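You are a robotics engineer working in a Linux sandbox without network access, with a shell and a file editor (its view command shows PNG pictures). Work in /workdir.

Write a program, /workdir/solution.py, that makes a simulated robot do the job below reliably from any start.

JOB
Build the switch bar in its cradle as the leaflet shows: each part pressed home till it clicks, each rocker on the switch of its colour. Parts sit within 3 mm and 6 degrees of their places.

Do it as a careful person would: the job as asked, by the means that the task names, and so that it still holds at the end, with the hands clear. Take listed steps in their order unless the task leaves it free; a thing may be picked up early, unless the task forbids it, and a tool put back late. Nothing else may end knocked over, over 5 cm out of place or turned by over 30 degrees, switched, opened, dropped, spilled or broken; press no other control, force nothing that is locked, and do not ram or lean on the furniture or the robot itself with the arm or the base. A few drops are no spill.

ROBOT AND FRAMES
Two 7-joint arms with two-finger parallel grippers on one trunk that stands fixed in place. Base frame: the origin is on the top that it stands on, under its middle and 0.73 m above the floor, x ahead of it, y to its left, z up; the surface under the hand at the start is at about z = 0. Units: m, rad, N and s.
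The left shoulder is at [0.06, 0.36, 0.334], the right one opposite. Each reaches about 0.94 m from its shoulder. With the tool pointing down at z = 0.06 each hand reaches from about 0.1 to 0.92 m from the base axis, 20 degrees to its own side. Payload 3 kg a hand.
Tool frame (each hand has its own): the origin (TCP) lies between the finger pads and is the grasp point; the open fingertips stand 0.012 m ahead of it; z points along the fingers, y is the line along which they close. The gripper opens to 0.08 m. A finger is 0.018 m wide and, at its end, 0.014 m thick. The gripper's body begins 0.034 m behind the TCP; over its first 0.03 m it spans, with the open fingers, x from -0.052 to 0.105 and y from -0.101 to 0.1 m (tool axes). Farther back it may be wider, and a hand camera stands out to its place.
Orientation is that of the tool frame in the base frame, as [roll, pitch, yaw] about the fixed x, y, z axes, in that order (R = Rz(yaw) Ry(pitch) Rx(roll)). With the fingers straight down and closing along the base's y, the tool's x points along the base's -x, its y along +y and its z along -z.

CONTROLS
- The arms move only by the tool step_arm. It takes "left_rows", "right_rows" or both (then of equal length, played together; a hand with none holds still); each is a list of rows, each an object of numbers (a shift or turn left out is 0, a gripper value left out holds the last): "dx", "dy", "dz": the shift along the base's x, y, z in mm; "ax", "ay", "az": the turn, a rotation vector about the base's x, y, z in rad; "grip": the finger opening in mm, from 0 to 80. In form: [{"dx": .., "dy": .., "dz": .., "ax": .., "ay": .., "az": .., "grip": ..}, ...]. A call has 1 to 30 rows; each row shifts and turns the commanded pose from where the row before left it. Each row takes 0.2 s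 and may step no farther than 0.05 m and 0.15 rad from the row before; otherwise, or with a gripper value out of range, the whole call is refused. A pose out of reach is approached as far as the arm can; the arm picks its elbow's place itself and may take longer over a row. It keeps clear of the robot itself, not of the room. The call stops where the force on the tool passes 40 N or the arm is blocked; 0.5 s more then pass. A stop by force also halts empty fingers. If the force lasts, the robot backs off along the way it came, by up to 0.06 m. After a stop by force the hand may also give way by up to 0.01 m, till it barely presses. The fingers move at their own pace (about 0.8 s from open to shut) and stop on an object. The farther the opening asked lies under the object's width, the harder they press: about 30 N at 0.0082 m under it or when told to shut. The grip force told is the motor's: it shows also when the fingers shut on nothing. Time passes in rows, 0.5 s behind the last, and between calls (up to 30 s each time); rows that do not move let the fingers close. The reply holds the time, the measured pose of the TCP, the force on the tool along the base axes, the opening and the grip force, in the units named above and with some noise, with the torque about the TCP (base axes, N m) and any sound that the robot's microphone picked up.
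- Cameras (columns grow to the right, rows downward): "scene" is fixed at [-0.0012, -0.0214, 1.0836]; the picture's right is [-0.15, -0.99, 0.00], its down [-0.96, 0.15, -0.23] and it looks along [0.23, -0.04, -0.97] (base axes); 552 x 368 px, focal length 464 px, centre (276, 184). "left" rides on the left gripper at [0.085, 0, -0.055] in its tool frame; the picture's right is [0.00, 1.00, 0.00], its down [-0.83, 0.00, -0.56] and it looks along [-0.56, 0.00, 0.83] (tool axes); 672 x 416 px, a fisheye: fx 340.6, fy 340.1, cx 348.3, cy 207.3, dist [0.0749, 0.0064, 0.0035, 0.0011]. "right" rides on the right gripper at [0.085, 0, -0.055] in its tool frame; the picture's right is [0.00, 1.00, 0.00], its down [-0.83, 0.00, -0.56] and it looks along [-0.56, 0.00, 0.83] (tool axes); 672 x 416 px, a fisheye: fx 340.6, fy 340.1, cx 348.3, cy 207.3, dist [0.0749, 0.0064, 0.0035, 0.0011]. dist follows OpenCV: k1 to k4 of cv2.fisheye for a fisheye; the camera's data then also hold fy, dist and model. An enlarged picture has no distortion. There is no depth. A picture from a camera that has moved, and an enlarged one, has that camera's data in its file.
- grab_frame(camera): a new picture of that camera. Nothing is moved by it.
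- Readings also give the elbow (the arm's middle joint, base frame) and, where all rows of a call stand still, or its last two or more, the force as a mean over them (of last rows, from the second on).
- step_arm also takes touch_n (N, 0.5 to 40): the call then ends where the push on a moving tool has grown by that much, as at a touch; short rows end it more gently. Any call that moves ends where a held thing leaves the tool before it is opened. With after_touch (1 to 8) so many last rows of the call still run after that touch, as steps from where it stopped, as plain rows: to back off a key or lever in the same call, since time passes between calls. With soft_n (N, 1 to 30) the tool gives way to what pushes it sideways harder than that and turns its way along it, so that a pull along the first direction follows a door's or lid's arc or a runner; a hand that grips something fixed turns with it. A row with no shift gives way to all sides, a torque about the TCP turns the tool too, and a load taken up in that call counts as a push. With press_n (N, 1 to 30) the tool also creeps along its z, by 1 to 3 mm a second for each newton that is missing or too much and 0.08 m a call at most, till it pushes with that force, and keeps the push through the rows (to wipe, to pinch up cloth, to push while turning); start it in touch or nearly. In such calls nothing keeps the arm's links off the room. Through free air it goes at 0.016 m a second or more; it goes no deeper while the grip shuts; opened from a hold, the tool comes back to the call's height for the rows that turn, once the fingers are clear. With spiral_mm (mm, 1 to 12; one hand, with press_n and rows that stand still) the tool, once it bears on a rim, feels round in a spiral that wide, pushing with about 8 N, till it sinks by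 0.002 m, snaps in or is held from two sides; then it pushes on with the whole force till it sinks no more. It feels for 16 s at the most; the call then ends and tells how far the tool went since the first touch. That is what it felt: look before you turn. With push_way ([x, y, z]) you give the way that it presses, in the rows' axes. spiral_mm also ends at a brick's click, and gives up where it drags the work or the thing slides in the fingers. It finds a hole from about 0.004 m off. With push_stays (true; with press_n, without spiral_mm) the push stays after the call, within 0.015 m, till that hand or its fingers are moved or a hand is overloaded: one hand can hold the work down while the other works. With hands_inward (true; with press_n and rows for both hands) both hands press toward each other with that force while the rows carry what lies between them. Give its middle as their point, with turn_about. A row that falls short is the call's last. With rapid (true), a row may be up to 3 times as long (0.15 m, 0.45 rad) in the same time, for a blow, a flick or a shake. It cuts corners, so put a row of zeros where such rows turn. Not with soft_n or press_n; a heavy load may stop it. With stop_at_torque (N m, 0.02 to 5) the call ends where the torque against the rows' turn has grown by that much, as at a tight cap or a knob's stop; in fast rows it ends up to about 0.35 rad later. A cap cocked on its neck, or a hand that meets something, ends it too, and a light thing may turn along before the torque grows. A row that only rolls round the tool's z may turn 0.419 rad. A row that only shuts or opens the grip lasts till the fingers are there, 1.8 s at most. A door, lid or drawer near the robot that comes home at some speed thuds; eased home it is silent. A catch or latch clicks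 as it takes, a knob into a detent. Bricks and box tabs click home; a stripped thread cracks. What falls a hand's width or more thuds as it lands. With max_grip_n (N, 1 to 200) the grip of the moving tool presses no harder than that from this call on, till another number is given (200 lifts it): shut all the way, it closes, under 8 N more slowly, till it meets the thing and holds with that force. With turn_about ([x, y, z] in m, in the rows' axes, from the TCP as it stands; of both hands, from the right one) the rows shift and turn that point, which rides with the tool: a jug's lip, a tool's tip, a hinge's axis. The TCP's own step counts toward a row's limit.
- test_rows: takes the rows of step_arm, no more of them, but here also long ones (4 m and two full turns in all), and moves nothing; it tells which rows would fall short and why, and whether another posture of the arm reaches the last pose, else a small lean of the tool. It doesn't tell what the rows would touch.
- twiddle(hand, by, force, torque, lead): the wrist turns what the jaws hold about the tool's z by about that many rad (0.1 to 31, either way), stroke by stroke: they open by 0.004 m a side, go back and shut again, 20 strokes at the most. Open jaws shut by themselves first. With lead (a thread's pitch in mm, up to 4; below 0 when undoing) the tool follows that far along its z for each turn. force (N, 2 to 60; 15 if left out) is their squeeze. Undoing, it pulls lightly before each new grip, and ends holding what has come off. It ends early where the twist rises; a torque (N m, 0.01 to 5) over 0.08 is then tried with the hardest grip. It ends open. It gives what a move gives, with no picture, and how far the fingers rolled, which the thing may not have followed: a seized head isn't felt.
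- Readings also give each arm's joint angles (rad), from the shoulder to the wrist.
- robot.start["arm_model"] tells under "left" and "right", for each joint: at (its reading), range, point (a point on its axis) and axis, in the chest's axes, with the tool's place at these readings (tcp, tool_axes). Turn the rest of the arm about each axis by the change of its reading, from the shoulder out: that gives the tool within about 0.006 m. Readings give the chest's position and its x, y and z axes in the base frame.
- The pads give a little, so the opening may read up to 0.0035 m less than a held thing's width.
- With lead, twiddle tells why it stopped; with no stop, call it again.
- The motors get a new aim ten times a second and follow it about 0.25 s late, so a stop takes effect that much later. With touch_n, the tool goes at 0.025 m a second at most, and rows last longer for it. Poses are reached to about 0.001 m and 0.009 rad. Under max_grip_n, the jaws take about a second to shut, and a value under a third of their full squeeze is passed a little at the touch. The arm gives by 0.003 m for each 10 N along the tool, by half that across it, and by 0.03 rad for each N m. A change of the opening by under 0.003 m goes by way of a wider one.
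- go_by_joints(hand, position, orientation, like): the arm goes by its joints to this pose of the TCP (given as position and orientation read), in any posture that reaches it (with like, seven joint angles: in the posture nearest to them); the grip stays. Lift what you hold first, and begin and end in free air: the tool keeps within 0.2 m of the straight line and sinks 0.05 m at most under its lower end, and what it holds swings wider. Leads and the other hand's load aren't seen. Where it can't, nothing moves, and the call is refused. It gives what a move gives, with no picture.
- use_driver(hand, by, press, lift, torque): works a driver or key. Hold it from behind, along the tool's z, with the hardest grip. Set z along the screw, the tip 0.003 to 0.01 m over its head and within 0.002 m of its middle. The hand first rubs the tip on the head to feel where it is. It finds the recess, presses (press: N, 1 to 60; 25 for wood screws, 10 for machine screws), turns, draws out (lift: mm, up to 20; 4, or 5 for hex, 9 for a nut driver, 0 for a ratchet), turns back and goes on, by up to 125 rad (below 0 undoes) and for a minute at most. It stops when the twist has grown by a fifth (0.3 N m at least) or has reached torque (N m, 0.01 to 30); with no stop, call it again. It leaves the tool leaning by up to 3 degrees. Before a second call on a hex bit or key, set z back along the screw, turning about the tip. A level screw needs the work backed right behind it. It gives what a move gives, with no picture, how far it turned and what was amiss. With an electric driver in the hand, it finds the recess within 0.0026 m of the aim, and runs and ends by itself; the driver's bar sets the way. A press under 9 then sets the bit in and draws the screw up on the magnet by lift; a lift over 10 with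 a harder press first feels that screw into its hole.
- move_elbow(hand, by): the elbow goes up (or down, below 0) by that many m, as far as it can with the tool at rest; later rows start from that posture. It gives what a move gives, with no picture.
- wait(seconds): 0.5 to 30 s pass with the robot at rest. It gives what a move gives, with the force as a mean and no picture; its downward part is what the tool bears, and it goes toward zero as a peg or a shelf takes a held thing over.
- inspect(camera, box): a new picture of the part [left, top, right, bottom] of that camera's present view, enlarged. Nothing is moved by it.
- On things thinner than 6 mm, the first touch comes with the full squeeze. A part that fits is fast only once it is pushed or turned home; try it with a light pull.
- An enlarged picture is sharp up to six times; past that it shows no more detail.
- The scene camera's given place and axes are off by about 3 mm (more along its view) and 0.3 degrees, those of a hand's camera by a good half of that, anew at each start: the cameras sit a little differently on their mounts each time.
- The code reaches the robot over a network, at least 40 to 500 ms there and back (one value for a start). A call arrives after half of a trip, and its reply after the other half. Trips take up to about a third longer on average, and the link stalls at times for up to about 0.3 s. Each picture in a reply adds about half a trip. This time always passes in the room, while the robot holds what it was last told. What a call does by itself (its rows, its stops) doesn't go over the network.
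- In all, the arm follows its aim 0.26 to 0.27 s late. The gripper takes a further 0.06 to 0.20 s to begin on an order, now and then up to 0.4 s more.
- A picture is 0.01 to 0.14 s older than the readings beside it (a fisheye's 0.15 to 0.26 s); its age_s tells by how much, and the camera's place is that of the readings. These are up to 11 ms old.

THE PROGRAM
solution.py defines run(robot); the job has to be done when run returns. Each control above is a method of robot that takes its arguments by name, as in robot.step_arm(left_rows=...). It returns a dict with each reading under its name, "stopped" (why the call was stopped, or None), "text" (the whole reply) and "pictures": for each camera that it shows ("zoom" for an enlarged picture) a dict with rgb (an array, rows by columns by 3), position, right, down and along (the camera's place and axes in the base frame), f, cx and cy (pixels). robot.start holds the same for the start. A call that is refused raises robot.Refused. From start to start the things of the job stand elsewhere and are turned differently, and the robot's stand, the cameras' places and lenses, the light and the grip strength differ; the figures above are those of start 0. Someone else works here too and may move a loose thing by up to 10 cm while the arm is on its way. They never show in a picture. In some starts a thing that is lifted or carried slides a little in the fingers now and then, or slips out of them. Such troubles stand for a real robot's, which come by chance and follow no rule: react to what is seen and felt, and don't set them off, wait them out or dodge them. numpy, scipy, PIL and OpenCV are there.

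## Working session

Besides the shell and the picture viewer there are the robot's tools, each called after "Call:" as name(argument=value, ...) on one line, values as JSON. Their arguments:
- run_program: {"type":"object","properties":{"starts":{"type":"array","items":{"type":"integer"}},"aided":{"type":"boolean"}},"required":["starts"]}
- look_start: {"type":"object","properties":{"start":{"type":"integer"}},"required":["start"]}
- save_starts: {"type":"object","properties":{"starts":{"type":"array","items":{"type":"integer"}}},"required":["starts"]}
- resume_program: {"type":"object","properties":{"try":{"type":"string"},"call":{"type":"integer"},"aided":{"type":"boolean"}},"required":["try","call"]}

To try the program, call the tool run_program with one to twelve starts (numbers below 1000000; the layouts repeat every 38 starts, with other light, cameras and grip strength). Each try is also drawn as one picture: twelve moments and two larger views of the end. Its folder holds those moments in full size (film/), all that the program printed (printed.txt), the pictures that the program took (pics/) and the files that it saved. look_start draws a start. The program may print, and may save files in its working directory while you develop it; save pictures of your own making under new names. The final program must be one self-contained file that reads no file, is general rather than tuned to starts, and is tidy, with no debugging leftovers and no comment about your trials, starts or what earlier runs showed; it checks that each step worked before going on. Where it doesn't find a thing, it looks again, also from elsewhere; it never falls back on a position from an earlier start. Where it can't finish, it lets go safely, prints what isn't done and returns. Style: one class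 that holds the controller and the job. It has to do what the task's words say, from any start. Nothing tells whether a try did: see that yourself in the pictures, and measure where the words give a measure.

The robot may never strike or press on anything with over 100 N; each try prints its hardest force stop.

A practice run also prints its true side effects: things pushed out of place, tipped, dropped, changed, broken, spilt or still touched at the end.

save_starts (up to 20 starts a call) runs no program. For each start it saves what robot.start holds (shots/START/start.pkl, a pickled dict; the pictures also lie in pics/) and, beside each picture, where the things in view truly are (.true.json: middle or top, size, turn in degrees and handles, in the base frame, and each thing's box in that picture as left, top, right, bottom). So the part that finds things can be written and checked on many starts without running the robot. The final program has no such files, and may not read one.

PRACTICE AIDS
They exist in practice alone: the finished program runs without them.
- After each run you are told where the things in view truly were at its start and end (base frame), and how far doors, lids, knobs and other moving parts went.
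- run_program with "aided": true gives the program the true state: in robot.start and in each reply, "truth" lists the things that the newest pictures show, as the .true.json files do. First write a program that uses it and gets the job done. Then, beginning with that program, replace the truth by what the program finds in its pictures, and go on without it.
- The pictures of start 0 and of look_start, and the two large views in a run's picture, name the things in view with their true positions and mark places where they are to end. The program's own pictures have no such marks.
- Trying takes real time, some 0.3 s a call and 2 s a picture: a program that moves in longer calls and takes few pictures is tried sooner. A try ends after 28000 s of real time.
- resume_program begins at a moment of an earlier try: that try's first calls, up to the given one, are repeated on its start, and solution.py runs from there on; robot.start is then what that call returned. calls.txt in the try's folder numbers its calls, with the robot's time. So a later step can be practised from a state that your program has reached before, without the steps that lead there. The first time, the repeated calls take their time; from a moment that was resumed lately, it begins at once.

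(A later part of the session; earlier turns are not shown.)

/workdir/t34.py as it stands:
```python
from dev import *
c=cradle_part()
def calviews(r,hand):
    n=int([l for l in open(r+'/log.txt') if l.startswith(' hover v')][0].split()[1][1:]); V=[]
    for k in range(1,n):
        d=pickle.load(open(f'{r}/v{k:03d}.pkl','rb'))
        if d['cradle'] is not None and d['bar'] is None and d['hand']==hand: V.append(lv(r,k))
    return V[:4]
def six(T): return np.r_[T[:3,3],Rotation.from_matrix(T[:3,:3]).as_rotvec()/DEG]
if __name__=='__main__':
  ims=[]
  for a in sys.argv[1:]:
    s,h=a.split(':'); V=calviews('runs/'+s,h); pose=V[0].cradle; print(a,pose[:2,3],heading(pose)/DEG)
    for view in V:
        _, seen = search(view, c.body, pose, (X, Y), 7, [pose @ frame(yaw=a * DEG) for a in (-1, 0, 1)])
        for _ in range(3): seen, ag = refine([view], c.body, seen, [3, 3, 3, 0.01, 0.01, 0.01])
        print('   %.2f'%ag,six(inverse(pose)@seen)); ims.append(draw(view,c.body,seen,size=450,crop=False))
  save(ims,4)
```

Call:
run_program(starts=[112,113,136,137,139,140,141,142,143,144,145,146], aided=true)

```text
start 112: the program ran to its end; ended at 1058 s after 517 calls; force stops 0; side effects: none; picture: runs/057_start112/film.png
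truly, at the start (base frame, m): grey back box middle [0.35, 0.13, 0.013], turned 92.0 degrees; red terminal strip middle [0.229, -0.107, 0.008], turned -79.0 degrees; blue terminal strip middle [0.349, -0.017, 0.008], turned 25.0 degrees; black grid middle [0.44, 0.2, 0.015], turned -90.0 degrees; black pilot module middle [0.072, 0.24, 0.014], turned -50.0 degrees; red switch module middle [0.229, 0.312, 0.013], turned -15.0 degrees; blue switch module middle [0.206, 0.244, 0.013], turned -8.0 degrees; grey dimmer module middle [0.153, 0.288, 0.014], turned -84.0 degrees; white outlet module middle [0.541, 0.246, 0.011], turned 12.0 degrees; white outlet module middle [0.123, 0.131, 0.011], turned -169.0 degrees; white face plate middle [0.44, -0.02, 0.015], turned -90.0 degrees; orange lens middle [0.154, 0.028, 0.007], turned -159.0 degrees; red rocker middle [0.276, -0.185, 0.006], turned 142.0 degrees; cream dimmer knob middle [0.367, -0.238, 0.008], turned -166.0 degrees; switch bar leaflet middle [0.594, -0.018, 0.133], turned -91.0 degrees; black skirt ring middle [0.355, 0.465, 0.014], turned -90.0 degrees
truly, at the end (base frame, m): grey back box middle [0.245, 0.089, 0.021], turned -90.0 degrees; blue terminal strip middle [0.245, 0.049, 0.019], turned 90.0 degrees; black grid middle [0.245, 0.089, 0.034], turned -90.0 degrees; black pilot module middle [0.246, 0.149, 0.043], turned -90.0 degrees; red switch module middle [0.246, 0.125, 0.042], turned -90.0 degrees; blue switch module middle [0.245, 0.101, 0.042], turned -90.0 degrees; grey dimmer module middle [0.244, 0.077, 0.043], turned -90.0 degrees; white outlet module middle [0.245, 0.03, 0.04], turned -89.0 degrees; white outlet module middle [0.245, 0.054, 0.04], turned 90.0 degrees; white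 face plate middle [0.245, 0.089, 0.043], turned -90.0 degrees; orange lens middle [0.246, 0.149, 0.057], turned 109.0 degrees; red rocker middle [0.246, 0.125, 0.056], turned 90.0 degrees; blue rocker middle [0.245, 0.101, 0.056], turned -90.0 degrees; cream dimmer knob middle [0.244, 0.077, 0.058], turned -152.0 degrees; yellow bulb middle [0.385, 0.71, 0.041], turned -90.0 degrees; yellow fuse middle [0.37, 0.625, 0.014], turned -90.0 degrees
The switch bar is built.
blue strip:DROP(t5 d48 left77 z59) pilot:reloc dimmer:reloc dimmer:gone second outlet:reloc blue rocker:reloc

start 113: the program ran to its end; ended at 956 s after 493 calls; force stops 0; side effects: none; picture: runs/057_start113/film.png
truly, at the start (base frame, m): grey back box middle [0.397, -0.02, 0.013], turned -96.0 degrees; red terminal strip middle [0.102, -0.076, 0.008], turned -65.0 degrees; blue terminal strip middle [0.286, 0.176, 0.008], turned 9.0 degrees; black grid middle [0.49, 0.065, 0.015], turned -92.0 degrees; black pilot module middle [0.194, 0.011, 0.014], turned 122.0 degrees; red switch module middle [0.179, 0.204, 0.013], turned 120.0 degrees; blue switch module middle [0.233, -0.086, 0.013], turned -93.0 degrees; grey dimmer module middle [0.117, 0.178, 0.014], turned 119.0 degrees; white outlet module middle [0.143, 0.113, 0.011], turned -107.0 degrees; white outlet module middle [0.457, 0.223, 0.011], turned -117.0 degrees; white face plate middle [0.484, -0.155, 0.015], turned -92.0 degrees; orange lens middle [0.103, -0.172, 0.007], turned 80.0 degrees; red rocker middle [0.361, -0.14, 0.006], turned 76.0 degrees; blue rocker middle [0.141, 0.024, 0.006], turned 142.0 degrees; cream dimmer knob middle [0.148, -0.222, 0.008], turned -74.0 degrees; brass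 lamp shell middle [0.405, 0.295, 0.013], turned -90.0 degrees
truly, at the end (base frame, m): grey back box middle [0.295, -0.011, 0.021], turned -90.0 degrees; blue terminal strip middle [0.295, -0.051, 0.019], turned 90.0 degrees; black grid middle [0.295, -0.011, 0.034], turned -90.0 degrees; black pilot module middle [0.295, 0.049, 0.043], turned -90.0 degrees; red switch module middle [0.295, 0.025, 0.042], turned 90.0 degrees; blue switch module middle [0.295, 0.001, 0.042], turned 90.0 degrees; grey dimmer module middle [0.295, -0.023, 0.043], turned 90.0 degrees; white outlet module middle [0.295, -0.046, 0.04], turned 90.0 degrees; white outlet module middle [0.295, -0.07, 0.04], turned -90.0 degrees; white face plate middle [0.295, -0.011, 0.043], turned 90.0 degrees; orange lens middle [0.295, 0.049, 0.057], turned 79.0 degrees; red rocker middle [0.295, 0.025, 0.056], turned 90.0 degrees; blue rocker middle [0.295, 0.002, 0.056], turned -90.0 degrees; cream dimmer knob middle [0.295, -0.022, 0.058], turned -44.0 degrees; yellow bulb middle [0.435, 0.61, 0.041], turned -90.0 degrees; wooden lamp base middle [0.305, 0.57, 0.017], turned -90.0 degrees
The switch bar is built.
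back box:gone blue strip:slid3 blue switch:reloc dimmer:slid4 face plate:DROP(t4 d85 left148 z65) face plate:tilt12 face plate:reloc face plate:DROP(t4 d56 left183 z58) face plate:tilt12 face plate:reloc knob:reach

start 136: the program ran to its end; ended at 711 s after 392 calls; force stops 0; side effects: none; picture: runs/057_start136/film.png
truly, at the start (base frame, m): grey back box middle [0.164, -0.138, 0.013], turned 94.0 degrees; red terminal strip middle [0.334, -0.328, 0.008], turned -118.0 degrees; blue terminal strip middle [0.377, -0.254, 0.008], turned -12.0 degrees; black grid middle [0.49, 0.1, 0.015], turned -90.0 degrees; black pilot module middle [0.381, -0.009, 0.014], turned -173.0 degrees; red switch module middle [0.193, 0.06, 0.013], turned -94.0 degrees; blue switch module middle [0.398, 0.051, 0.013], turned -150.0 degrees; grey dimmer module middle [0.396, 0.125, 0.014], turned 157.0 degrees; white outlet module middle [0.342, 0.167, 0.011], turned 150.0 degrees; white outlet module middle [0.207, 0.192, 0.011], turned 52.0 degrees; white face plate middle [0.49, -0.12, 0.015], turned -90.0 degrees; orange lens middle [0.345, -0.159, 0.007], turned 168.0 degrees; red rocker middle [0.326, -0.214, 0.006], turned -69.0 degrees; blue rocker middle [0.453, -0.276, 0.006], turned -62.0 degrees; cream dimmer knob middle [0.205, -0.006, 0.008], turned -136.0 degrees; brass lamp shell middle [0.405, 0.295, 0.013], turned -90.0 degrees
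truly, at the end (base frame, m): grey back box middle [0.295, -0.01, 0.021], turned -90.0 degrees; black grid middle [0.295, -0.01, 0.034], turned -90.0 degrees; black pilot module middle [0.296, 0.05, 0.043], turned 90.0 degrees; red switch module middle [0.296, 0.026, 0.042], turned -90.0 degrees; blue switch module middle [0.296, 0.002, 0.042], turned -90.0 degrees; grey dimmer module middle [0.296, -0.021, 0.043], turned 90.0 degrees; white outlet module middle [0.296, -0.069, 0.04], turned 90.0 degrees; white outlet module middle [0.295, -0.045, 0.04], turned -90.0 degrees; white face plate middle [0.295, -0.01, 0.043], turned -90.0 degrees; orange lens middle [0.296, 0.05, 0.057], turned -71.0 degrees; red rocker middle [0.296, 0.026, 0.056], turned 90.0 degrees; blue rocker middle [0.296, 0.002, 0.056], turned 90.0 degrees; cream dimmer knob middle [0.296, -0.021, 0.058], turned -61.0 degrees; yellow bulb middle [0.435, 0.61, 0.041], turned -90.0 degrees; wooden lamp base middle [0.305, 0.57, 0.017], turned -90.0 degrees; nightlight middle [0.267, -0.63, 0.01], turned -93.0 degrees
The switch bar is built.
back box:miss back box:gone second outlet:slid-1

start 137: the program ran to its end; ended at 719 s after 396 calls; force stops 0; side effects: none; picture: runs/057_start137/film.png
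truly, at the start (base frame, m): grey back box middle [0.413, -0.016, 0.013], turned -90.0 degrees; red terminal strip middle [0.176, -0.05, 0.008], turned 81.0 degrees; blue terminal strip middle [0.243, -0.303, 0.008], turned 169.0 degrees; black grid middle [0.49, 0.1, 0.015], turned -90.0 degrees; black pilot module middle [0.466, 0.27, 0.014], turned 24.0 degrees; red switch module middle [0.095, 0.101, 0.013], turned -147.0 degrees; blue switch module middle [0.168, 0.048, 0.013], turned -12.0 degrees; grey dimmer module middle [0.415, 0.151, 0.014], turned 19.0 degrees; white outlet module middle [0.356, 0.23, 0.011], turned 85.0 degrees; white outlet module middle [0.315, -0.17, 0.011], turned 133.0 degrees; white face plate middle [0.49, -0.12, 0.015], turned -90.0 degrees; orange lens middle [0.388, -0.198, 0.007], turned 39.0 degrees; red rocker middle [0.231, -0.115, 0.006], turned 93.0 degrees; blue rocker middle [0.153, -0.163, 0.006], turned 171.0 degrees; cream dimmer knob middle [0.524, -0.249, 0.008], turned -96.0 degrees; switch bar leaflet middle [0.636, -0.01, 0.133], turned -90.0 degrees
truly, at the end (base frame, m): grey back box middle [0.295, -0.01, 0.021], turned -90.0 degrees; black grid middle [0.295, -0.01, 0.034], turned -90.0 degrees; black pilot module middle [0.295, 0.05, 0.043], turned 90.0 degrees; red switch module middle [0.294, 0.026, 0.042], turned 90.0 degrees; blue switch module middle [0.295, 0.002, 0.042], turned -90.0 degrees; grey dimmer module middle [0.295, -0.022, 0.043], turned -90.0 degrees; white outlet module middle [0.295, -0.07, 0.04], turned 90.0 degrees; white outlet module middle [0.295, -0.046, 0.04], turned 90.0 degrees; white face plate middle [0.295, -0.01, 0.043], turned -90.0 degrees; orange lens middle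 [0.295, 0.05, 0.057], turned -21.0 degrees; red rocker middle [0.294, 0.026, 0.056], turned -90.0 degrees; blue rocker middle [0.295, 0.002, 0.056], turned 90.0 degrees; cream dimmer knob middle [0.295, -0.022, 0.058], turned -65.0 degrees; yellow bulb middle [0.435, 0.61, 0.041], turned -90.0 degrees; wooden lamp base middle [0.305, 0.57, 0.017], turned -90.0 degrees; nightlight middle [0.268, -0.629, 0.01], turned -93.0 degrees
The switch bar is built.
:cal0.63 red rocker:reloc knob:gone

start 139: the program ran to its end; ended at 185 s after 91 calls; force stops 0; side effects: none; picture: runs/057_start139/film.png
truly, at the start (base frame, m): grey back box middle [0.386, -0.026, 0.013], turned -89.0 degrees; red terminal strip middle [0.316, -0.207, 0.008], turned -14.0 degrees; blue terminal strip middle [0.542, -0.245, 0.008], turned -27.0 degrees; black grid middle [0.49, 0.1, 0.015], turned -90.0 degrees; black pilot module middle [0.209, -0.031, 0.014], turned 94.0 degrees; red switch module middle [0.16, 0.072, 0.013], turned -164.0 degrees; blue switch module middle [0.092, 0.107, 0.013], turned 68.0 degrees; grey dimmer module middle [0.33, 0.199, 0.014], turned 5.0 degrees; white outlet module middle [0.478, 0.348, 0.011], turned -74.0 degrees; white outlet module middle [0.493, 0.247, 0.011], turned 35.0 degrees; white face plate middle [0.49, -0.12, 0.015], turned -90.0 degrees; red rocker middle [0.114, -0.048, 0.006], turned -17.0 degrees; blue rocker middle [0.286, -0.345, 0.006], turned 123.0 degrees; cream dimmer knob middle [0.459, -0.355, 0.008], turned -103.0 degrees; switch bar leaflet middle [0.645, 0.03, 0.133], turned -90.0 degrees; frame rest middle [0.49, -0.01, 0.005], turned -90.0 degrees
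truly, at the end (base frame, m): grey back box middle [0.386, -0.026, 0.013], turned -89.0 degrees; red terminal strip middle [0.316, -0.207, 0.008], turned -14.0 degrees; blue terminal strip middle [0.542, -0.245, 0.008], turned -27.0 degrees; black grid middle [0.49, 0.1, 0.015], turned -90.0 degrees; black pilot module middle [0.209, -0.031, 0.014], turned 94.0 degrees; red switch module middle [0.16, 0.072, 0.013], turned -164.0 degrees; blue switch module middle [0.092, 0.107, 0.013], turned 68.0 degrees; grey dimmer module middle [0.33, 0.199, 0.014], turned 5.0 degrees; white outlet module middle [0.478, 0.348, 0.011], turned -74.0 degrees; white outlet module middle [0.493, 0.247, 0.011], turned 35.0 degrees; white face plate middle [0.49, -0.12, 0.015], turned -90.0 degrees; orange lens middle [0.225, -0.143, 0.007], turned -38.0 degrees; red rocker middle [0.114, -0.048, 0.006], turned -17.0 degrees; blue rocker middle [0.286, -0.345, 0.006], turned 123.0 degrees; cream dimmer knob middle [0.459, -0.355, 0.008], turned -103.0 degrees; yellow bulb middle [0.435, 0.61, 0.041], turned -90.0 degrees
The cradle wasn't found.
Not fitted: back box, red strip, blue strip, grid, pilot, red switch, blue switch, dimmer, first outlet, second outlet, face plate, lens, red rocker, blue rocker, knob
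:cal0.38 :joints :cal0.40

start 140: the program ran to its end; ended at 712 s after 397 calls; force stops 0; side effects: none; picture: runs/057_start140/film.png
truly, at the start (base frame, m): grey back box middle [0.397, 0.048, 0.013], turned -99.0 degrees; red terminal strip middle [0.24, -0.146, 0.008], turned -111.0 degrees; blue terminal strip middle [0.107, -0.038, 0.008], turned -86.0 degrees; black grid middle [0.493, 0.135, 0.015], turned -89.0 degrees; black pilot module middle [0.317, 0.202, 0.014], turned -116.0 degrees; red switch module middle [0.218, 0.107, 0.013], turned 31.0 degrees; blue switch module middle [0.501, 0.304, 0.013], turned 62.0 degrees; grey dimmer module middle [0.378, -0.15, 0.014], turned -48.0 degrees; white outlet module middle [0.383, 0.188, 0.011], turned -9.0 degrees; white outlet module middle [0.147, 0.092, 0.011], turned 139.0 degrees; white face plate middle [0.498, -0.085, 0.015], turned -89.0 degrees; orange lens middle [0.252, -0.216, 0.007], turned 147.0 degrees; red rocker middle [0.189, -0.149, 0.006], turned -177.0 degrees; blue rocker middle [0.407, -0.212, 0.006], turned 167.0 degrees; cream dimmer knob middle [0.403, -0.097, 0.008], turned -41.0 degrees; switch bar leaflet middle [0.646, 0.055, 0.133], turned -90.0 degrees
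truly, at the end (base frame, m): grey back box middle [0.294, 0.041, 0.021], turned -90.0 degrees; black grid middle [0.294, 0.041, 0.034], turned -90.0 degrees; black pilot module middle [0.295, 0.1, 0.043], turned -90.0 degrees; red switch module middle [0.295, 0.077, 0.042], turned -91.0 degrees; blue switch module middle [0.295, 0.053, 0.042], turned -90.0 degrees; grey dimmer module middle [0.295, 0.029, 0.043], turned -90.0 degrees; white outlet module middle [0.295, 0.005, 0.04], turned 90.0 degrees; white outlet module middle [0.295, -0.019, 0.04], turned 90.0 degrees; white face plate middle [0.294, 0.041, 0.043], turned -90.0 degrees; orange lens middle [0.295, 0.1, 0.057], turned -153.0 degrees; red rocker middle [0.295, 0.077, 0.056], turned -90.0 degrees; blue rocker middle [0.295, 0.052, 0.056], turned -90.0 degrees; cream dimmer knob middle [0.295, 0.028, 0.058], turned 50.0 degrees; yellow bulb middle [0.435, 0.66, 0.041], turned -90.0 degrees; wooden lamp base middle [0.305, 0.62, 0.017], turned -90.0 degrees; nightlight middle [0.267, -0.58, 0.01], turned -93.0 degrees
The switch bar is built.
red strip:joints red strip:JOINTS? blue strip:reloc blue strip:joints blue switch:reloc face plate:POP face plate:pull

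start 141: the program ran to its end; ended at 671 s after 381 calls; force stops 0; side effects: none; picture: runs/057_start141/film.png
truly, at the start (base frame, m): grey back box middle [0.336, -0.03, 0.013], turned -95.0 degrees; red terminal strip middle [0.376, -0.186, 0.008], turned -77.0 degrees; blue terminal strip middle [0.051, -0.154, 0.008], turned 73.0 degrees; black grid middle [0.44, 0.15, 0.015], turned -90.0 degrees; black pilot module middle [0.354, 0.184, 0.014], turned -54.0 degrees; red switch module middle [0.176, 0.082, 0.013], turned 107.0 degrees; blue switch module middle [0.137, 0.186, 0.013], turned -119.0 degrees; grey dimmer module middle [0.456, 0.293, 0.014], turned 112.0 degrees; white outlet module middle [0.358, 0.267, 0.011], turned 68.0 degrees; white outlet module middle [0.097, 0.077, 0.011], turned -47.0 degrees; white face plate middle [0.44, -0.07, 0.015], turned -90.0 degrees; orange lens middle [0.121, -0.081, 0.007], turned 98.0 degrees; red rocker middle [0.269, -0.267, 0.006], turned 22.0 degrees; blue rocker middle [0.367, -0.268, 0.006], turned -38.0 degrees; cream dimmer knob middle [0.297, -0.187, 0.008], turned 66.0 degrees; switch bar leaflet middle [0.596, 0.035, 0.133], turned -90.0 degrees
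truly, at the end (base frame, m): grey back box middle [0.245, 0.04, 0.021], turned -90.0 degrees; red terminal strip middle [0.245, 0.08, 0.019], turned -90.0 degrees; black grid middle [0.245, 0.04, 0.034], turned -90.0 degrees; black pilot module middle [0.245, 0.1, 0.043], turned -90.0 degrees; red switch module middle [0.245, 0.076, 0.042], turned -90.0 degrees; blue switch module middle [0.245, 0.052, 0.042], turned 90.0 degrees; grey dimmer module middle [0.245, 0.028, 0.043], turned 90.0 degrees; white outlet module middle [0.245, 0.004, 0.04], turned 90.0 degrees; white outlet module middle [0.245, -0.02, 0.04], turned 90.0 degrees; white face plate middle [0.245, 0.04, 0.043], turned -90.0 degrees; orange lens middle [0.245, 0.1, 0.057], turned 53.0 degrees; red rocker middle [0.245, 0.076, 0.056], turned 91.0 degrees; blue rocker middle [0.245, 0.052, 0.056], turned 90.0 degrees; cream dimmer knob middle [0.245, 0.028, 0.058], turned 96.0 degrees; yellow bulb middle [0.385, 0.66, 0.041], turned -90.0 degrees; yellow fuse middle [0.37, 0.575, 0.014], turned -90.0 degrees
The switch bar is built.
red switch:reloc second outlet:reloc

start 142: the program ran to its end; ended at 747 s after 425 calls; force stops 0; side effects: none; picture: runs/057_start142/film.png
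truly, at the start (base frame, m): grey back box middle [0.394, -0.025, 0.013], turned 94.0 degrees; red terminal strip middle [0.249, -0.178, 0.008], turned 10.0 degrees; blue terminal strip middle [0.432, -0.416, 0.008], turned -43.0 degrees; black grid middle [0.481, 0.039, 0.015], turned -91.0 degrees; black pilot module middle [0.281, 0.134, 0.014], turned 69.0 degrees; red switch module middle [0.193, 0.204, 0.013], turned -135.0 degrees; blue switch module middle [0.378, 0.181, 0.013], turned 59.0 degrees; grey dimmer module middle [0.202, 0.02, 0.014], turned -73.0 degrees; white outlet module middle [0.488, 0.166, 0.011], turned -91.0 degrees; white outlet module middle [0.174, -0.07, 0.011], turned -71.0 degrees; white face plate middle [0.479, -0.181, 0.015], turned -91.0 degrees; orange lens middle [0.215, -0.13, 0.007], turned 73.0 degrees; red rocker middle [0.232, 0.077, 0.006], turned 86.0 degrees; blue rocker middle [0.147, -0.213, 0.006], turned 159.0 degrees; cream dimmer knob middle [0.123, -0.094, 0.008], turned 106.0 degrees; switch bar leaflet middle [0.64, -0.053, 0.133], turned -91.0 degrees
truly, at the end (base frame, m): grey back box middle [0.295, -0.06, 0.021], turned -90.0 degrees; red terminal strip middle [0.295, -0.02, 0.019], turned 90.0 degrees; blue terminal strip middle [0.295, -0.1, 0.019], turned 90.0 degrees; black grid middle [0.295, -0.06, 0.034], turned -90.0 degrees; black pilot module middle [0.295, 0.0, 0.043], turned 90.0 degrees; red switch module middle [0.295, -0.024, 0.042], turned 90.0 degrees; blue switch module middle [0.295, -0.048, 0.042], turned 91.0 degrees; grey dimmer module middle [0.295, -0.072, 0.043], turned -90.0 degrees; white outlet module middle [0.295, -0.096, 0.04], turned -90.0 degrees; white outlet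 module middle [0.296, -0.12, 0.04], turned -90.0 degrees; white face plate middle [0.295, -0.06, 0.043], turned -90.0 degrees; orange lens middle [0.295, 0.0, 0.057], turned 162.0 degrees; red rocker middle [0.295, -0.024, 0.056], turned 89.0 degrees; blue rocker middle [0.295, -0.048, 0.056], turned 90.0 degrees; cream dimmer knob middle [0.295, -0.072, 0.058], turned -89.0 degrees; yellow bulb middle [0.435, 0.56, 0.041], turned -90.0 degrees
The switch bar is built.
back box:miss back box:gone grid:reach red switch:reloc first outlet:reloc blue rocker:reloc

start 143: the program ran to its end; ended at 788 s after 417 calls; force stops 0; side effects: none; picture: runs/057_start143/film.png
truly, at the start (base frame, m): grey back box middle [0.136, -0.117, 0.013], turned 95.0 degrees; red terminal strip middle [0.397, -0.214, 0.008], turned 37.0 degrees; blue terminal strip middle [0.518, -0.342, 0.008], turned -78.0 degrees; black grid middle [0.49, 0.031, 0.015], turned -89.0 degrees; black pilot module middle [0.203, 0.008, 0.014], turned -124.0 degrees; red switch module middle [0.377, 0.03, 0.013], turned 177.0 degrees; blue switch module middle [0.248, 0.136, 0.013], turned 105.0 degrees; grey dimmer module middle [0.327, 0.069, 0.014], turned 98.0 degrees; white outlet module middle [0.373, -0.071, 0.011], turned -136.0 degrees; white outlet module middle [0.231, -0.115, 0.011], turned -154.0 degrees; white face plate middle [0.496, -0.189, 0.015], turned -89.0 degrees; orange lens middle [0.456, -0.38, 0.007], turned -104.0 degrees; red rocker middle [0.384, -0.138, 0.006], turned 137.0 degrees; blue rocker middle [0.337, -0.276, 0.006], turned 108.0 degrees; cream dimmer knob middle [0.351, -0.35, 0.008], turned 179.0 degrees; switch bar leaflet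 middle [0.647, -0.123, 0.133], turned -90.0 degrees
truly, at the end (base frame, m): grey back box middle [0.295, -0.11, 0.021], turned -90.0 degrees; red terminal strip middle [0.295, -0.07, 0.019], turned 90.0 degrees; blue terminal strip middle [0.295, -0.15, 0.019], turned -90.0 degrees; black grid middle [0.295, -0.11, 0.034], turned -90.0 degrees; black pilot module middle [0.295, -0.05, 0.043], turned 90.0 degrees; red switch module middle [0.295, -0.074, 0.042], turned -90.0 degrees; blue switch module middle [0.295, -0.098, 0.042], turned 90.0 degrees; grey dimmer module middle [0.295, -0.122, 0.043], turned 90.0 degrees; white outlet module middle [0.296, -0.146, 0.04], turned -90.0 degrees; white outlet module middle [0.296, -0.17, 0.04], turned -90.0 degrees; white face plate middle [0.295, -0.11, 0.043], turned -90.0 degrees; orange lens middle [0.295, -0.05, 0.057], turned -164.0 degrees; red rocker middle [0.295, -0.074, 0.056], turned -90.0 degrees; blue rocker middle [0.295, -0.098, 0.056], turned 90.0 degrees; cream dimmer knob middle [0.295, -0.122, 0.058], turned 164.0 degrees; yellow bulb middle [0.435, 0.51, 0.041], turned -90.0 degrees
The switch bar is built.
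red strip:gone blue strip:reloc grid:joints face plate:POP face plate:POP face plate:pull face plate:POP face plate:caught face plate:POP

start 144: the program ran to its end; ended at 707 s after 381 calls; force stops 0; side effects: none; picture: runs/057_start144/film.png
truly, at the start (base frame, m): grey back box middle [0.392, -0.104, 0.013], turned -94.0 degrees; red terminal strip middle [0.117, -0.181, 0.008], turned -115.0 degrees; blue terminal strip middle [0.433, -0.365, 0.008], turned -126.0 degrees; black grid middle [0.488, 0.021, 0.015], turned -91.0 degrees; black pilot module middle [0.207, -0.102, 0.014], turned -13.0 degrees; red switch module middle [0.297, 0.141, 0.013], turned -159.0 degrees; blue switch module middle [0.141, 0.008, 0.013], turned 79.0 degrees; grey dimmer module middle [0.169, 0.214, 0.014], turned 51.0 degrees; white outlet module middle [0.355, 0.07, 0.011], turned -90.0 degrees; white outlet module middle [0.206, -0.186, 0.011], turned -97.0 degrees; white face plate middle [0.486, -0.199, 0.015], turned -91.0 degrees; orange lens middle [0.385, -0.258, 0.007], turned -48.0 degrees; red rocker middle [0.295, -0.323, 0.006], turned 110.0 degrees; blue rocker middle [0.367, -0.407, 0.006], turned 151.0 degrees; cream dimmer knob middle [0.202, -0.296, 0.008], turned 87.0 degrees; switch bar leaflet middle [0.636, -0.11, 0.133], turned -90.0 degrees
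truly, at the end (base frame, m): grey back box middle [0.295, -0.11, 0.021], turned -90.0 degrees; blue terminal strip middle [0.295, -0.15, 0.019], turned -90.0 degrees; black grid middle [0.295, -0.11, 0.034], turned -90.0 degrees; black pilot module middle [0.296, -0.05, 0.043], turned -90.0 degrees; red switch module middle [0.296, -0.074, 0.042], turned -90.0 degrees; blue switch module middle [0.296, -0.098, 0.042], turned 90.0 degrees; grey dimmer module middle [0.296, -0.122, 0.043], turned -90.0 degrees; white outlet module middle [0.296, -0.146, 0.04], turned -90.0 degrees; white outlet module middle [0.296, -0.17, 0.04], turned -90.0 degrees; white face plate middle [0.295, -0.11, 0.043], turned -90.0 degrees; orange lens middle [0.296, -0.05, 0.057], turned -47.0 degrees; red rocker middle [0.296, -0.074, 0.056], turned 91.0 degrees; blue rocker middle [0.296, -0.098, 0.056], turned -90.0 degrees; cream dimmer knob middle [0.296, -0.122, 0.058], turned 147.0 degrees; yellow bulb middle [0.435, 0.51, 0.041], turned -90.0 degrees; bulb stand middle [0.435, 0.57, 0.01], turned -90.0 degrees
The switch bar is built.
dimmer:reloc knob:spiral

start 145: the program ran to its end; ended at 805 s after 409 calls; force stops 0; side effects: none; picture: runs/057_start145/film.png
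truly, at the start (base frame, m): grey back box middle [0.4, -0.11, 0.013], turned -90.0 degrees; red terminal strip middle [0.263, -0.391, 0.008], turned 146.0 degrees; blue terminal strip middle [0.247, -0.28, 0.008], turned -118.0 degrees; black grid middle [0.49, 0.0, 0.015], turned -90.0 degrees; black pilot module middle [0.21, -0.109, 0.014], turned 114.0 degrees; red switch module middle [0.415, 0.066, 0.013], turned 115.0 degrees; blue switch module middle [0.191, 0.043, 0.013], turned -102.0 degrees; grey dimmer module middle [0.175, -0.032, 0.014], turned -127.0 degrees; white outlet module middle [0.343, 0.059, 0.011], turned -176.0 degrees; white outlet module middle [0.185, 0.213, 0.011], turned 81.0 degrees; white face plate middle [0.49, -0.22, 0.015], turned -90.0 degrees; orange lens middle [0.387, -0.305, 0.007], turned -170.0 degrees; red rocker middle [0.348, -0.303, 0.006], turned 170.0 degrees; blue rocker middle [0.383, -0.257, 0.006], turned -94.0 degrees; cream dimmer knob middle [0.25, 0.034, 0.008], turned 68.0 degrees; switch bar leaflet middle [0.644, -0.092, 0.133], turned -91.0 degrees
truly, at the end (base frame, m): grey back box middle [0.294, -0.11, 0.021], turned -90.0 degrees; black grid middle [0.294, -0.11, 0.034], turned -90.0 degrees; black pilot module middle [0.295, -0.05, 0.043], turned 90.0 degrees; red switch module middle [0.294, -0.074, 0.042], turned 90.0 degrees; blue switch module middle [0.295, -0.098, 0.042], turned 90.0 degrees; grey dimmer module middle [0.295, -0.122, 0.043], turned -90.0 degrees; white outlet module middle [0.295, -0.146, 0.04], turned -90.0 degrees; white outlet module middle [0.294, -0.17, 0.04], turned -90.0 degrees; white face plate middle [0.294, -0.11, 0.043], turned -90.0 degrees; orange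 lens middle [0.295, -0.05, 0.057], turned -36.0 degrees; red rocker middle [0.294, -0.074, 0.056], turned -90.0 degrees; blue rocker middle [0.295, -0.098, 0.056], turned 90.0 degrees; cream dimmer knob middle [0.295, -0.122, 0.058], turned 8.0 degrees; yellow bulb middle [0.435, 0.51, 0.041], turned -90.0 degrees; bulb stand middle [0.435, 0.57, 0.01], turned -90.0 degrees; wooden lamp base middle [0.305, 0.47, 0.017], turned -90.0 degrees
The switch bar is built.
red strip:joints red strip:JOINTS? red strip:joints red strip:joints blue strip:joints pilot:gone

start 146: the program ran to its end; ended at 692 s after 354 calls; force stops 0; side effects: none; picture: runs/057_start146/film.png
truly, at the start (base frame, m): grey back box middle [0.401, -0.052, 0.013], turned -88.0 degrees; red terminal strip middle [0.193, 0.014, 0.008], turned -54.0 degrees; blue terminal strip middle [0.23, -0.29, 0.008], turned -167.0 degrees; black grid middle [0.49, 0.1, 0.015], turned -90.0 degrees; red switch module middle [0.237, 0.231, 0.013], turned -16.0 degrees; blue switch module middle [0.502, 0.274, 0.013], turned 2.0 degrees; grey dimmer module middle [0.387, 0.099, 0.014], turned 58.0 degrees; white outlet module middle [0.328, 0.159, 0.011], turned 87.0 degrees; white outlet module middle [0.252, 0.122, 0.011], turned -90.0 degrees; white face plate middle [0.49, -0.12, 0.015], turned -90.0 degrees; orange lens middle [0.155, -0.112, 0.007], turned -67.0 degrees; red rocker middle [0.318, -0.234, 0.006], turned 61.0 degrees; blue rocker middle [0.396, -0.293, 0.006], turned 133.0 degrees; cream dimmer knob middle [0.34, -0.163, 0.008], turned -45.0 degrees; brass lamp shell middle [0.405, 0.295, 0.013], turned -90.0 degrees; switch bar leaflet middle [0.636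, -0.01, 0.133], turned -90.0 degrees
truly, at the end (base frame, m): grey back box middle [0.295, -0.01, 0.021], turned -90.0 degrees; black grid middle [0.295, -0.01, 0.034], turned -89.0 degrees; black pilot module middle [0.295, 0.05, 0.043], turned -89.0 degrees; red switch module middle [0.295, 0.026, 0.042], turned -90.0 degrees; blue switch module middle [0.295, 0.002, 0.042], turned -90.0 degrees; grey dimmer module middle [0.296, -0.022, 0.043], turned 90.0 degrees; white outlet module middle [0.296, -0.07, 0.04], turned 90.0 degrees; white outlet module middle [0.296, -0.046, 0.04], turned -90.0 degrees; white face plate middle [0.295, -0.01, 0.043], turned -90.0 degrees; orange lens middle [0.295, 0.05, 0.057], turned 83.0 degrees; red rocker middle [0.295, 0.026, 0.056], turned 90.0 degrees; blue rocker middle [0.295, 0.002, 0.056], turned -90.0 degrees; cream dimmer knob middle [0.296, -0.022, 0.058], turned -75.0 degrees; yellow bulb middle [0.435, 0.61, 0.041], turned -90.0 degrees; wooden lamp base middle [0.305, 0.57, 0.017], turned -90.0 degrees; nightlight middle [0.267, -0.63, 0.01], turned -93.0 degrees
The switch bar is built.
face plate:slid2
```

```bash
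cd /workdir; grep -v '^   test' runs/057_start139/log.txt | cut -c1-220; grep cal runs/057_*/log.txt | cut -c1-200; cat src/d_fit.py; cat t37.py
```

```text
   elbow 616 -> 637 (640) 2s [-0.374, -0.639, -0.311, 2.571, -0.197, 1.194, 0.147]
cal left False [-0.  0.  0.  0. -0.  0.] cradle [299.1  -9.4] -89.86 0.38
cal right False [-0.  0.  0.  0. -0.  0.] cradle [299.1  -9.4] -89.86 0.38
  ## EVENT cal0.38
   elbow 608 -> 632 (640) 2s [-0.356, -0.642, -0.325, 2.573, -0.209, 1.192, 0.154]
   elbow 610 -> 625 (631) 1s [-1.363, -0.262, 2.295, 2.367, 0.613, 0.799, 0.705]
  ## EVENT joints
   q [0.778, -0.456, 0.023, 2.513, 0.009, 1.087, -0.178]
cal left False [-0.  0.  0.  0. -0.  0.] cradle [299.1  -9.4] -89.86 0.40
cal right False [-0.  0.  0.  0. -0.  0.] cradle [299.1  -9.4] -89.86 0.40
  ## EVENT cal0.40
runs/057_start112/log.txt:cal left True [-0.4  0.1  0.8 -0.1  0.  -0. ] cradle [245.   90.1] -89.94 0.80
runs/057_start112/log.txt:cal right True [ 0.4 -1.7 -0.6 -0.  -0.2  0. ] cradle [245.   90.1] -89.94 0.80
runs/057_start113/log.txt:cal left True [-1.   1.5 -0.9  0.2 -0.4  0.1] cradle [295.1 -10. ] -90.02 0.80
runs/057_start113/log.txt:cal right True [ 1.  -0.2 -1.9  0.1 -0.   0.2] cradle [295.1 -10. ] -90.02 0.80
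runs/057_start136/log.txt:cal left True [ 2.   0.4  1.7 -0.  -0.   0.2] cradle [295. -10.] -90.05 0.79
runs/057_start136/log.txt:cal right True [-0.  -0.3  4.7 -0.   0.3  0. ] cradle [295. -10.] -90.05 0.79
runs/057_start137/log.txt:cal left True [-0.3 -2.9 -0.8 -0.1  0.1  0.2] cradle [295.   -9.8] -90.02 0.63
runs/057_start137/log.txt:cal right True [-1.1 -0.8 -0.1  0.2  0.1  0. ] cradle [295.   -9.8] -90.02 0.63
runs/057_start137/log.txt:  ## EVENT cal0.63
runs/057_start139/log.txt:cal left False [-0.  0.  0.  0. -0.  0.] cradle [299.1  -9.4] -89.86 0.38
runs/057_start139/log.txt:cal right False [-0.  0.  0.  0. -0.  0.] cradle [299.1  -9.4] -89.86 0.38
runs/057_start139/log.txt:  ## EVENT cal0.38
runs/057_start139/log.txt:cal left False [-0.  0.  0.  0. -0.  0.] cradle [299.1  -9.4] -89.86 0.40
runs/057_start139/log.txt:cal right False [-0.  0.  0.  0. -0.  0.] cradle [299.1  -9.4] -89.86 0.40
runs/057_start139/log.txt:  ## EVENT cal0.40
runs/057_start140/log.txt:cal left True [ 0.3  0.8  3.   0.1 -0.  -0.1] cradle [295.  40.] -89.95 0.82
runs/057_start140/log.txt:cal right True [ 1.6 -0.6 -2.5 -0.4 -0.2 -0.2] cradle [295.  40.] -89.95 0.82
runs/057_start141/log.txt:cal left True [-0.7 -2.7 -2.5  0.   0.  -0. ] cradle [245.2  40.1] -90.05 0.80
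runs/057_start141/log.txt:cal right True [ 0.6 -0.9 -4.3 -0.1  0.  -0. ] cradle [245.2  40.1] -90.05 0.80
runs/057_start142/log.txt:cal left True [ 0.6 -2.3  2.4 -0.3 -0.   0.2] cradle [295. -60.] -90.18 0.71
runs/057_start142/log.txt:cal right True [-0.9 -1.2  2.7  0.1 -0.2  0.2] cradle [295. -60.] -90.18 0.71
runs/057_start143/log.txt:cal left True [-0.1 -1.1 -0.4  0.3  0.   0. ] cradle [ 294.9 -110. ] -90.02 0.80
runs/057_start143/log.txt:cal right True [ 1.   1.2  2.6 -0.  -0.   0. ] cradle [ 294.9 -110. ] -90.02 0.80
runs/057_start144/log.txt:cal left True [ 0.7 -1.9 -4.7 -0.2 -0.1  0. ] cradle [ 295.  -109.9] -89.97 0.82
runs/057_start144/log.txt:cal right True [ 0.6  0.7  2.7 -0.  -0.1 -0.1] cradle [ 295.  -109.9] -89.97 0.82
runs/057_start145/log.txt:cal left True [ 0.3  0.2  1.1 -0.1  0.  -0.2] cradle [ 295.1 -110. ] -89.88 0.81
runs/057_start145/log.txt:cal right True [ 1.2  0.3 -1.6  0.1 -0.2 -0.2] cradle [ 295.1 -110. ] -89.88 0.81
runs/057_start146/log.txt:cal left True [-0.1 -0.   3.8  0.  -0.1  0.2] cradle [294.9 -10. ] -90.13 0.83
runs/057_start146/log.txt:cal right True [-0.6 -0.   1.8  0.   0.   0. ] cradle [294.9 -10. ] -90.13 0.83

# ---------------------------------------------------------------- fitting shapes to the edges in a picture

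def project(view, points):
    seen = (points - view.camera[:3, 3]) @ view.camera[:3, :3]
    return seen[..., :2] / np.maximum(seen[..., 2:], 1.0) * view.focal + view.centre


def on_level(view, pixels, height):
    pixels = np.asarray(pixels, float)
    rays = np.concatenate([(pixels - view.centre) / view.focal, np.ones(pixels.shape[:-1] + (1,))], -1)
    rays, eye = rays @ view.camera[:3, :3].T, view.camera[:3, 3]
    return eye + rays * (height - eye[2]) / np.minimum(rays[..., 2:], -1e-3)


def hidden(points, eye, boxes):
    """Which points have a box between them and the eye."""
    with np.errstate(divide="ignore", invalid="ignore"):
        way = (eye - points)[:, None]
        a, b = (boxes[:, 0] + 0.4 - points[:, None]) / way, (boxes[:, 1] - 0.4 - points[:, None]) / way
    enter, leave = np.minimum(a, b).max(-1), np.maximum(a, b).min(-1)
    return ((leave > np.maximum(enter, 0)) & (enter < 1)).any(-1)


def edge_points(view, body, pose, others=()):
    """The shape's edge points that the view shows, in the shape's frame, with their normals in the picture."""
    core, along, normal, other = (body.edges[:, i:i + 3] for i in (0, 3, 6, 9))
    rounding, eye = body.edges[:, 12], apply(inverse(pose), view.camera[:3, 3])
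    sight = unit(eye - core)
    first, second = (normal * sight).sum(1), (other * sight).sum(1)
    outer = (first > 0) != (second > 0)
    inner = (np.minimum(first, second) > 0.15) & (rounding < 2)
    side = unit(np.cross(along, sight))
    side *= np.sign((side * (normal + other)).sum(1, keepdims=True))
    points = core + rounding[:, None] * np.where(outer[:, None], side, unit(normal + other))
    keep = (outer | inner) & (np.abs((along * sight).sum(1)) < 0.96) & ~hidden(points, eye, body.boxes)
    for thing, place in [(view.gripper, view.tool), *others]:
        into = inverse(place)
        keep &= ~hidden(apply(into @ pose, points), apply(into, view.camera[:3, 3]), thing.boxes)
    pixels = project(view, apply(pose, points))
    keep &= ((pixels > 4) & (pixels < np.array(view.rgb.shape[1::-1]) - 5)).all(1)
    tangent = unit(project(view, apply(pose, points + 0.1 * along)) - pixels)
    depth = apply(inverse(view.camera) @ pose, points)[:, 2]
    return Record(points=points[keep], pixels=pixels[keep], across=tangent[keep, ::-1] * (1, -1),
                  scale=view.focal / depth[keep], weight=np.where(outer | (rounding == 0), 1, 0.5)[keep])


def edge_strength(view, found, reach, step):
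    """How strong an edge lies at each offset (in steps, out to reach) across each edge point, from 0 to 1."""
    offsets = np.arange(-round(reach / step), round(reach / step) + 1) * step
    across = found.across * found.scale[:, None]
    profile = 0
    for aside in (-0.6, -0.3, 0, 0.3, 0.6):
        at = (found.pixels + aside * across[:, ::-1] * (1, -1))[:, None] + offsets[:, None] * across[:, None]
        profile += cv2.remap(view.log, at.astype(np.float32), None, cv2.INTER_LINEAR, borderMode=cv2.BORDER_REPLICATE)
    blur = max(1.0, 1.1 / (step * np.median(found.scale)))
    slope = ndimage.gaussian_filter1d(profile / 5, blur, axis=1, order=1, mode="nearest") * blur * 2.5
    grey = slope.mean(-1, keepdims=True)
    strength = np.sqrt(0.3 * grey[..., 0] ** 2 + 1.5 * ((slope - grey) ** 2).sum(-1))
    return offsets, strength / (strength + 0.07)


def search(view, body, pose, slides, reach, turns, others=()):
    """The best of the given turned poses, each slid by up to reach along two directions of the base frame."""
    step, best = max(0.3, reach / 14), (-1.0, pose)
    shifts = np.array(list(itertools.product(np.arange(-14, 15) * step, repeat=2)))
    shifts = shifts[np.linalg.norm(shifts, axis=1) <= reach] @ np.array(slides)
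    for turned in turns:
        found = edge_points(view, body, turned, others)
        if len(found.points) < 12:
            continue
        offsets, strength = edge_strength(view, found, reach + step, step / 2)
        strength = ndimage.maximum_filter1d(strength, 3, axis=1)
        world = apply(turned, found.points)
        motion = np.stack([((project(view, world + d) - found.pixels) * found.across).sum(1) for d in (X, Y, Z)], 1)
        index = np.rint(shifts @ motion.T / found.scale / (step / 2)).astype(int) + len(offsets) // 2
        score = strength[np.arange(len(world)), np.clip(index, 0, len(offsets) - 1)] @ found.weight
        score /= found.weight.sum()
        if score.max() > best[0]:
            best = score.max(), frame(*shifts[score.argmax()]) @ turned
    return best


def nearest_edges(view, body, pose, reach, others=()):
    """Pairs each edge point with the picture's most likely edge near it."""
    found = edge_points(view, body, pose, others)
    if not len(found.points):
        return None
    step = reach / 12
    offsets, strength = edge_strength(view, found, 2 * reach, step)
    left, middle, right = strength[:, :-2], strength[:, 1:-1], strength[:, 2:]
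    merit = middle * (middle >= left) * (middle >= right) * np.exp(-0.5 * (offsets[1:-1] / reach) ** 2)
    pick = np.arange(len(merit)), merit.argmax(1)
    bend = np.minimum(left[pick] - 2 * middle[pick] + right[pick], -1e-6)
    found.offset = offsets[1:-1][pick[1]] + step * np.clip((left[pick] - right[pick]) / (2 * bend), -0.5, 0.5)
    found.target = found.pixels + found.across * (found.offset * found.scale)[:, None]
    found.merit = merit[pick]
    return found


def misfit(view, pose, pairs):
    """How far each edge point lies from its edge in the picture."""
    return ((project(view, apply(pose, pairs.points)) - pairs.target) * pairs.across).sum(1) / pairs.scale


def accord(merit, weight, errors):
    """How well edge points agree with their edges in the picture, from 0 to 1."""
    return np.average(ramp(merit, 0.1, 0.4) * np.exp(-0.5 * (errors / 0.35) ** 2), weights=weight)


def refine(views, body, pose, freedom, others=(), reaches=(1.2, 0.8, 0.5, 0.4)):
    """Fits the pose to the edges in the views. Freedom tells how far it may shift along and turn about the base axes.

    Gives the pose and how well the edges agree with it.
    """
    spread, state = np.array(freedom, float), np.zeros(6)
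    free, middle = np.flatnonzero(spread), apply(pose, body.edges[:, :3].mean(0))

    def place(values):
        return frame(*values[:3]) @ turn(values[3:], middle) @ pose

    def errors(values):
        return np.concatenate([misfit(view, place(values), pairs) for view, pairs in paired])

    for reach in reaches:
        paired = [(view, nearest_edges(view, body, place(state), reach, others)) for view in views]
        paired = [(view, pairs) for view, pairs in paired if pairs]
        if not paired:
            return pose, 0.0
        weight = np.concatenate([pairs.weight for _, pairs in paired])
        merit = np.concatenate([pairs.merit for _, pairs in paired])
        error = errors(state)
        slope = np.stack([errors(state + np.eye(6)[i] * spread[i] / 100) - error for i in free], 1) * 100
        change = np.zeros(len(free))
        for _ in range(6):
            trust = weight * merit ** 2 / (1 + ((error + slope @ change) / (0.35 * reach)) ** 2) / 0.3 ** 2
            change = -np.linalg.solve(slope.T * trust @ slope + np.eye(len(free)),
                                      slope.T * trust @ error + state[free] / spread[free])
        state[free] += change * spread[free]
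    return place(state), accord(merit, weight, errors(state))


def from_camera(view, camera):
    return Record(**{**vars(view), "camera": camera})


def camera_corrections(views, body, pose):
    """The shift and turn of each camera on its hand that make the views of a thing on the table agree.

    Also gives the thing's pose and how well the edges agree with it in the worst view.
    """
    def unpack(values):
        corrections = {hand: frame(*own[:3]) @ turn(own[3:] / 400)
                       for hand, own in zip(("left", "right"), values[:12].reshape(2, 6))}
        return (corrections, pose @ frame(*values[12:14], 0, values[14] / 100),
                [from_camera(view, view.camera @ corrections[view.hand]) for view in views])

    def errors(values):
        _, place, corrected = unpack(values)
        misfits = [misfit(view, place, pairs) * pairs.merit * pairs.weight for view, pairs in zip(corrected, paired)]
        return np.concatenate([*misfits, values * np.repeat([0.1, 0.5, 0.1, 0.5, 0], 3)])

    state = np.zeros(15)
    for reach in (5, 3, 2, 1.2, 0.8, 0.5, 0.4):
        _, place, corrected = unpack(state)
        paired = [nearest_edges(view, body, place, reach) for view in corrected]
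        if not all(paired):
            return None, pose, 0.0
        state = least_squares(errors, state, loss="cauchy", f_scale=reach / 4, max_nfev=8).x
    corrections, place, corrected = unpack(state)
    return corrections, place, min(accord(pairs.merit, pairs.weight, misfit(view, place, pairs))
                                   for view, pairs in zip(corrected, paired))


HELD = [2, 0.3, 2, 0.02, 0.1, 0.01]


def in_hand(view):
    """The view in the tool's frame."""
    return Record(**{**vars(view), "camera": inverse(view.tool) @ view.camera, "tool": np.eye(4)})


def crosswise(body, grip):
    """The shape with only those edges that run from one finger toward the other."""
    return shape(body.edges[np.abs(body.edges[:, 3:6] @ grip[1, :3]) > 0.6], body.boxes, body.hulls)


def held_pose(view, body, grip):
    """A held thing's pose in the tool's frame: near the known one, unless the picture clearly shows another."""
    view = in_hand(view)
    near, kept = refine([view], body, grip, HELD)
    _, slid = search(view, body, grip, (X, Z), 7, [turn(Y * a * DEG) @ grip for a in range(-12, 13, 3)])
    slid, agreement = refine([view], body, slid, HELD)
    return slid if agreement > kept + 0.08 else near
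from t34 import *
import time
for r in sys.argv[1:]:
    V=calviews(r,'left')+calviews(r,'right'); pose=V[0].cradle; t0=time.process_time()
    k,p,a=camera_corrections(V,c.body,pose)
    print(r[5:],len(V),'%.3f'%a,*(wrap(p[:2,3]-(295,-10),50)).round(2),'%.2f'%(heading(p)/DEG+90),six(k['left']),six(k['right']),'cpu %.1f'%(time.process_time()-t0),flush=True)
```

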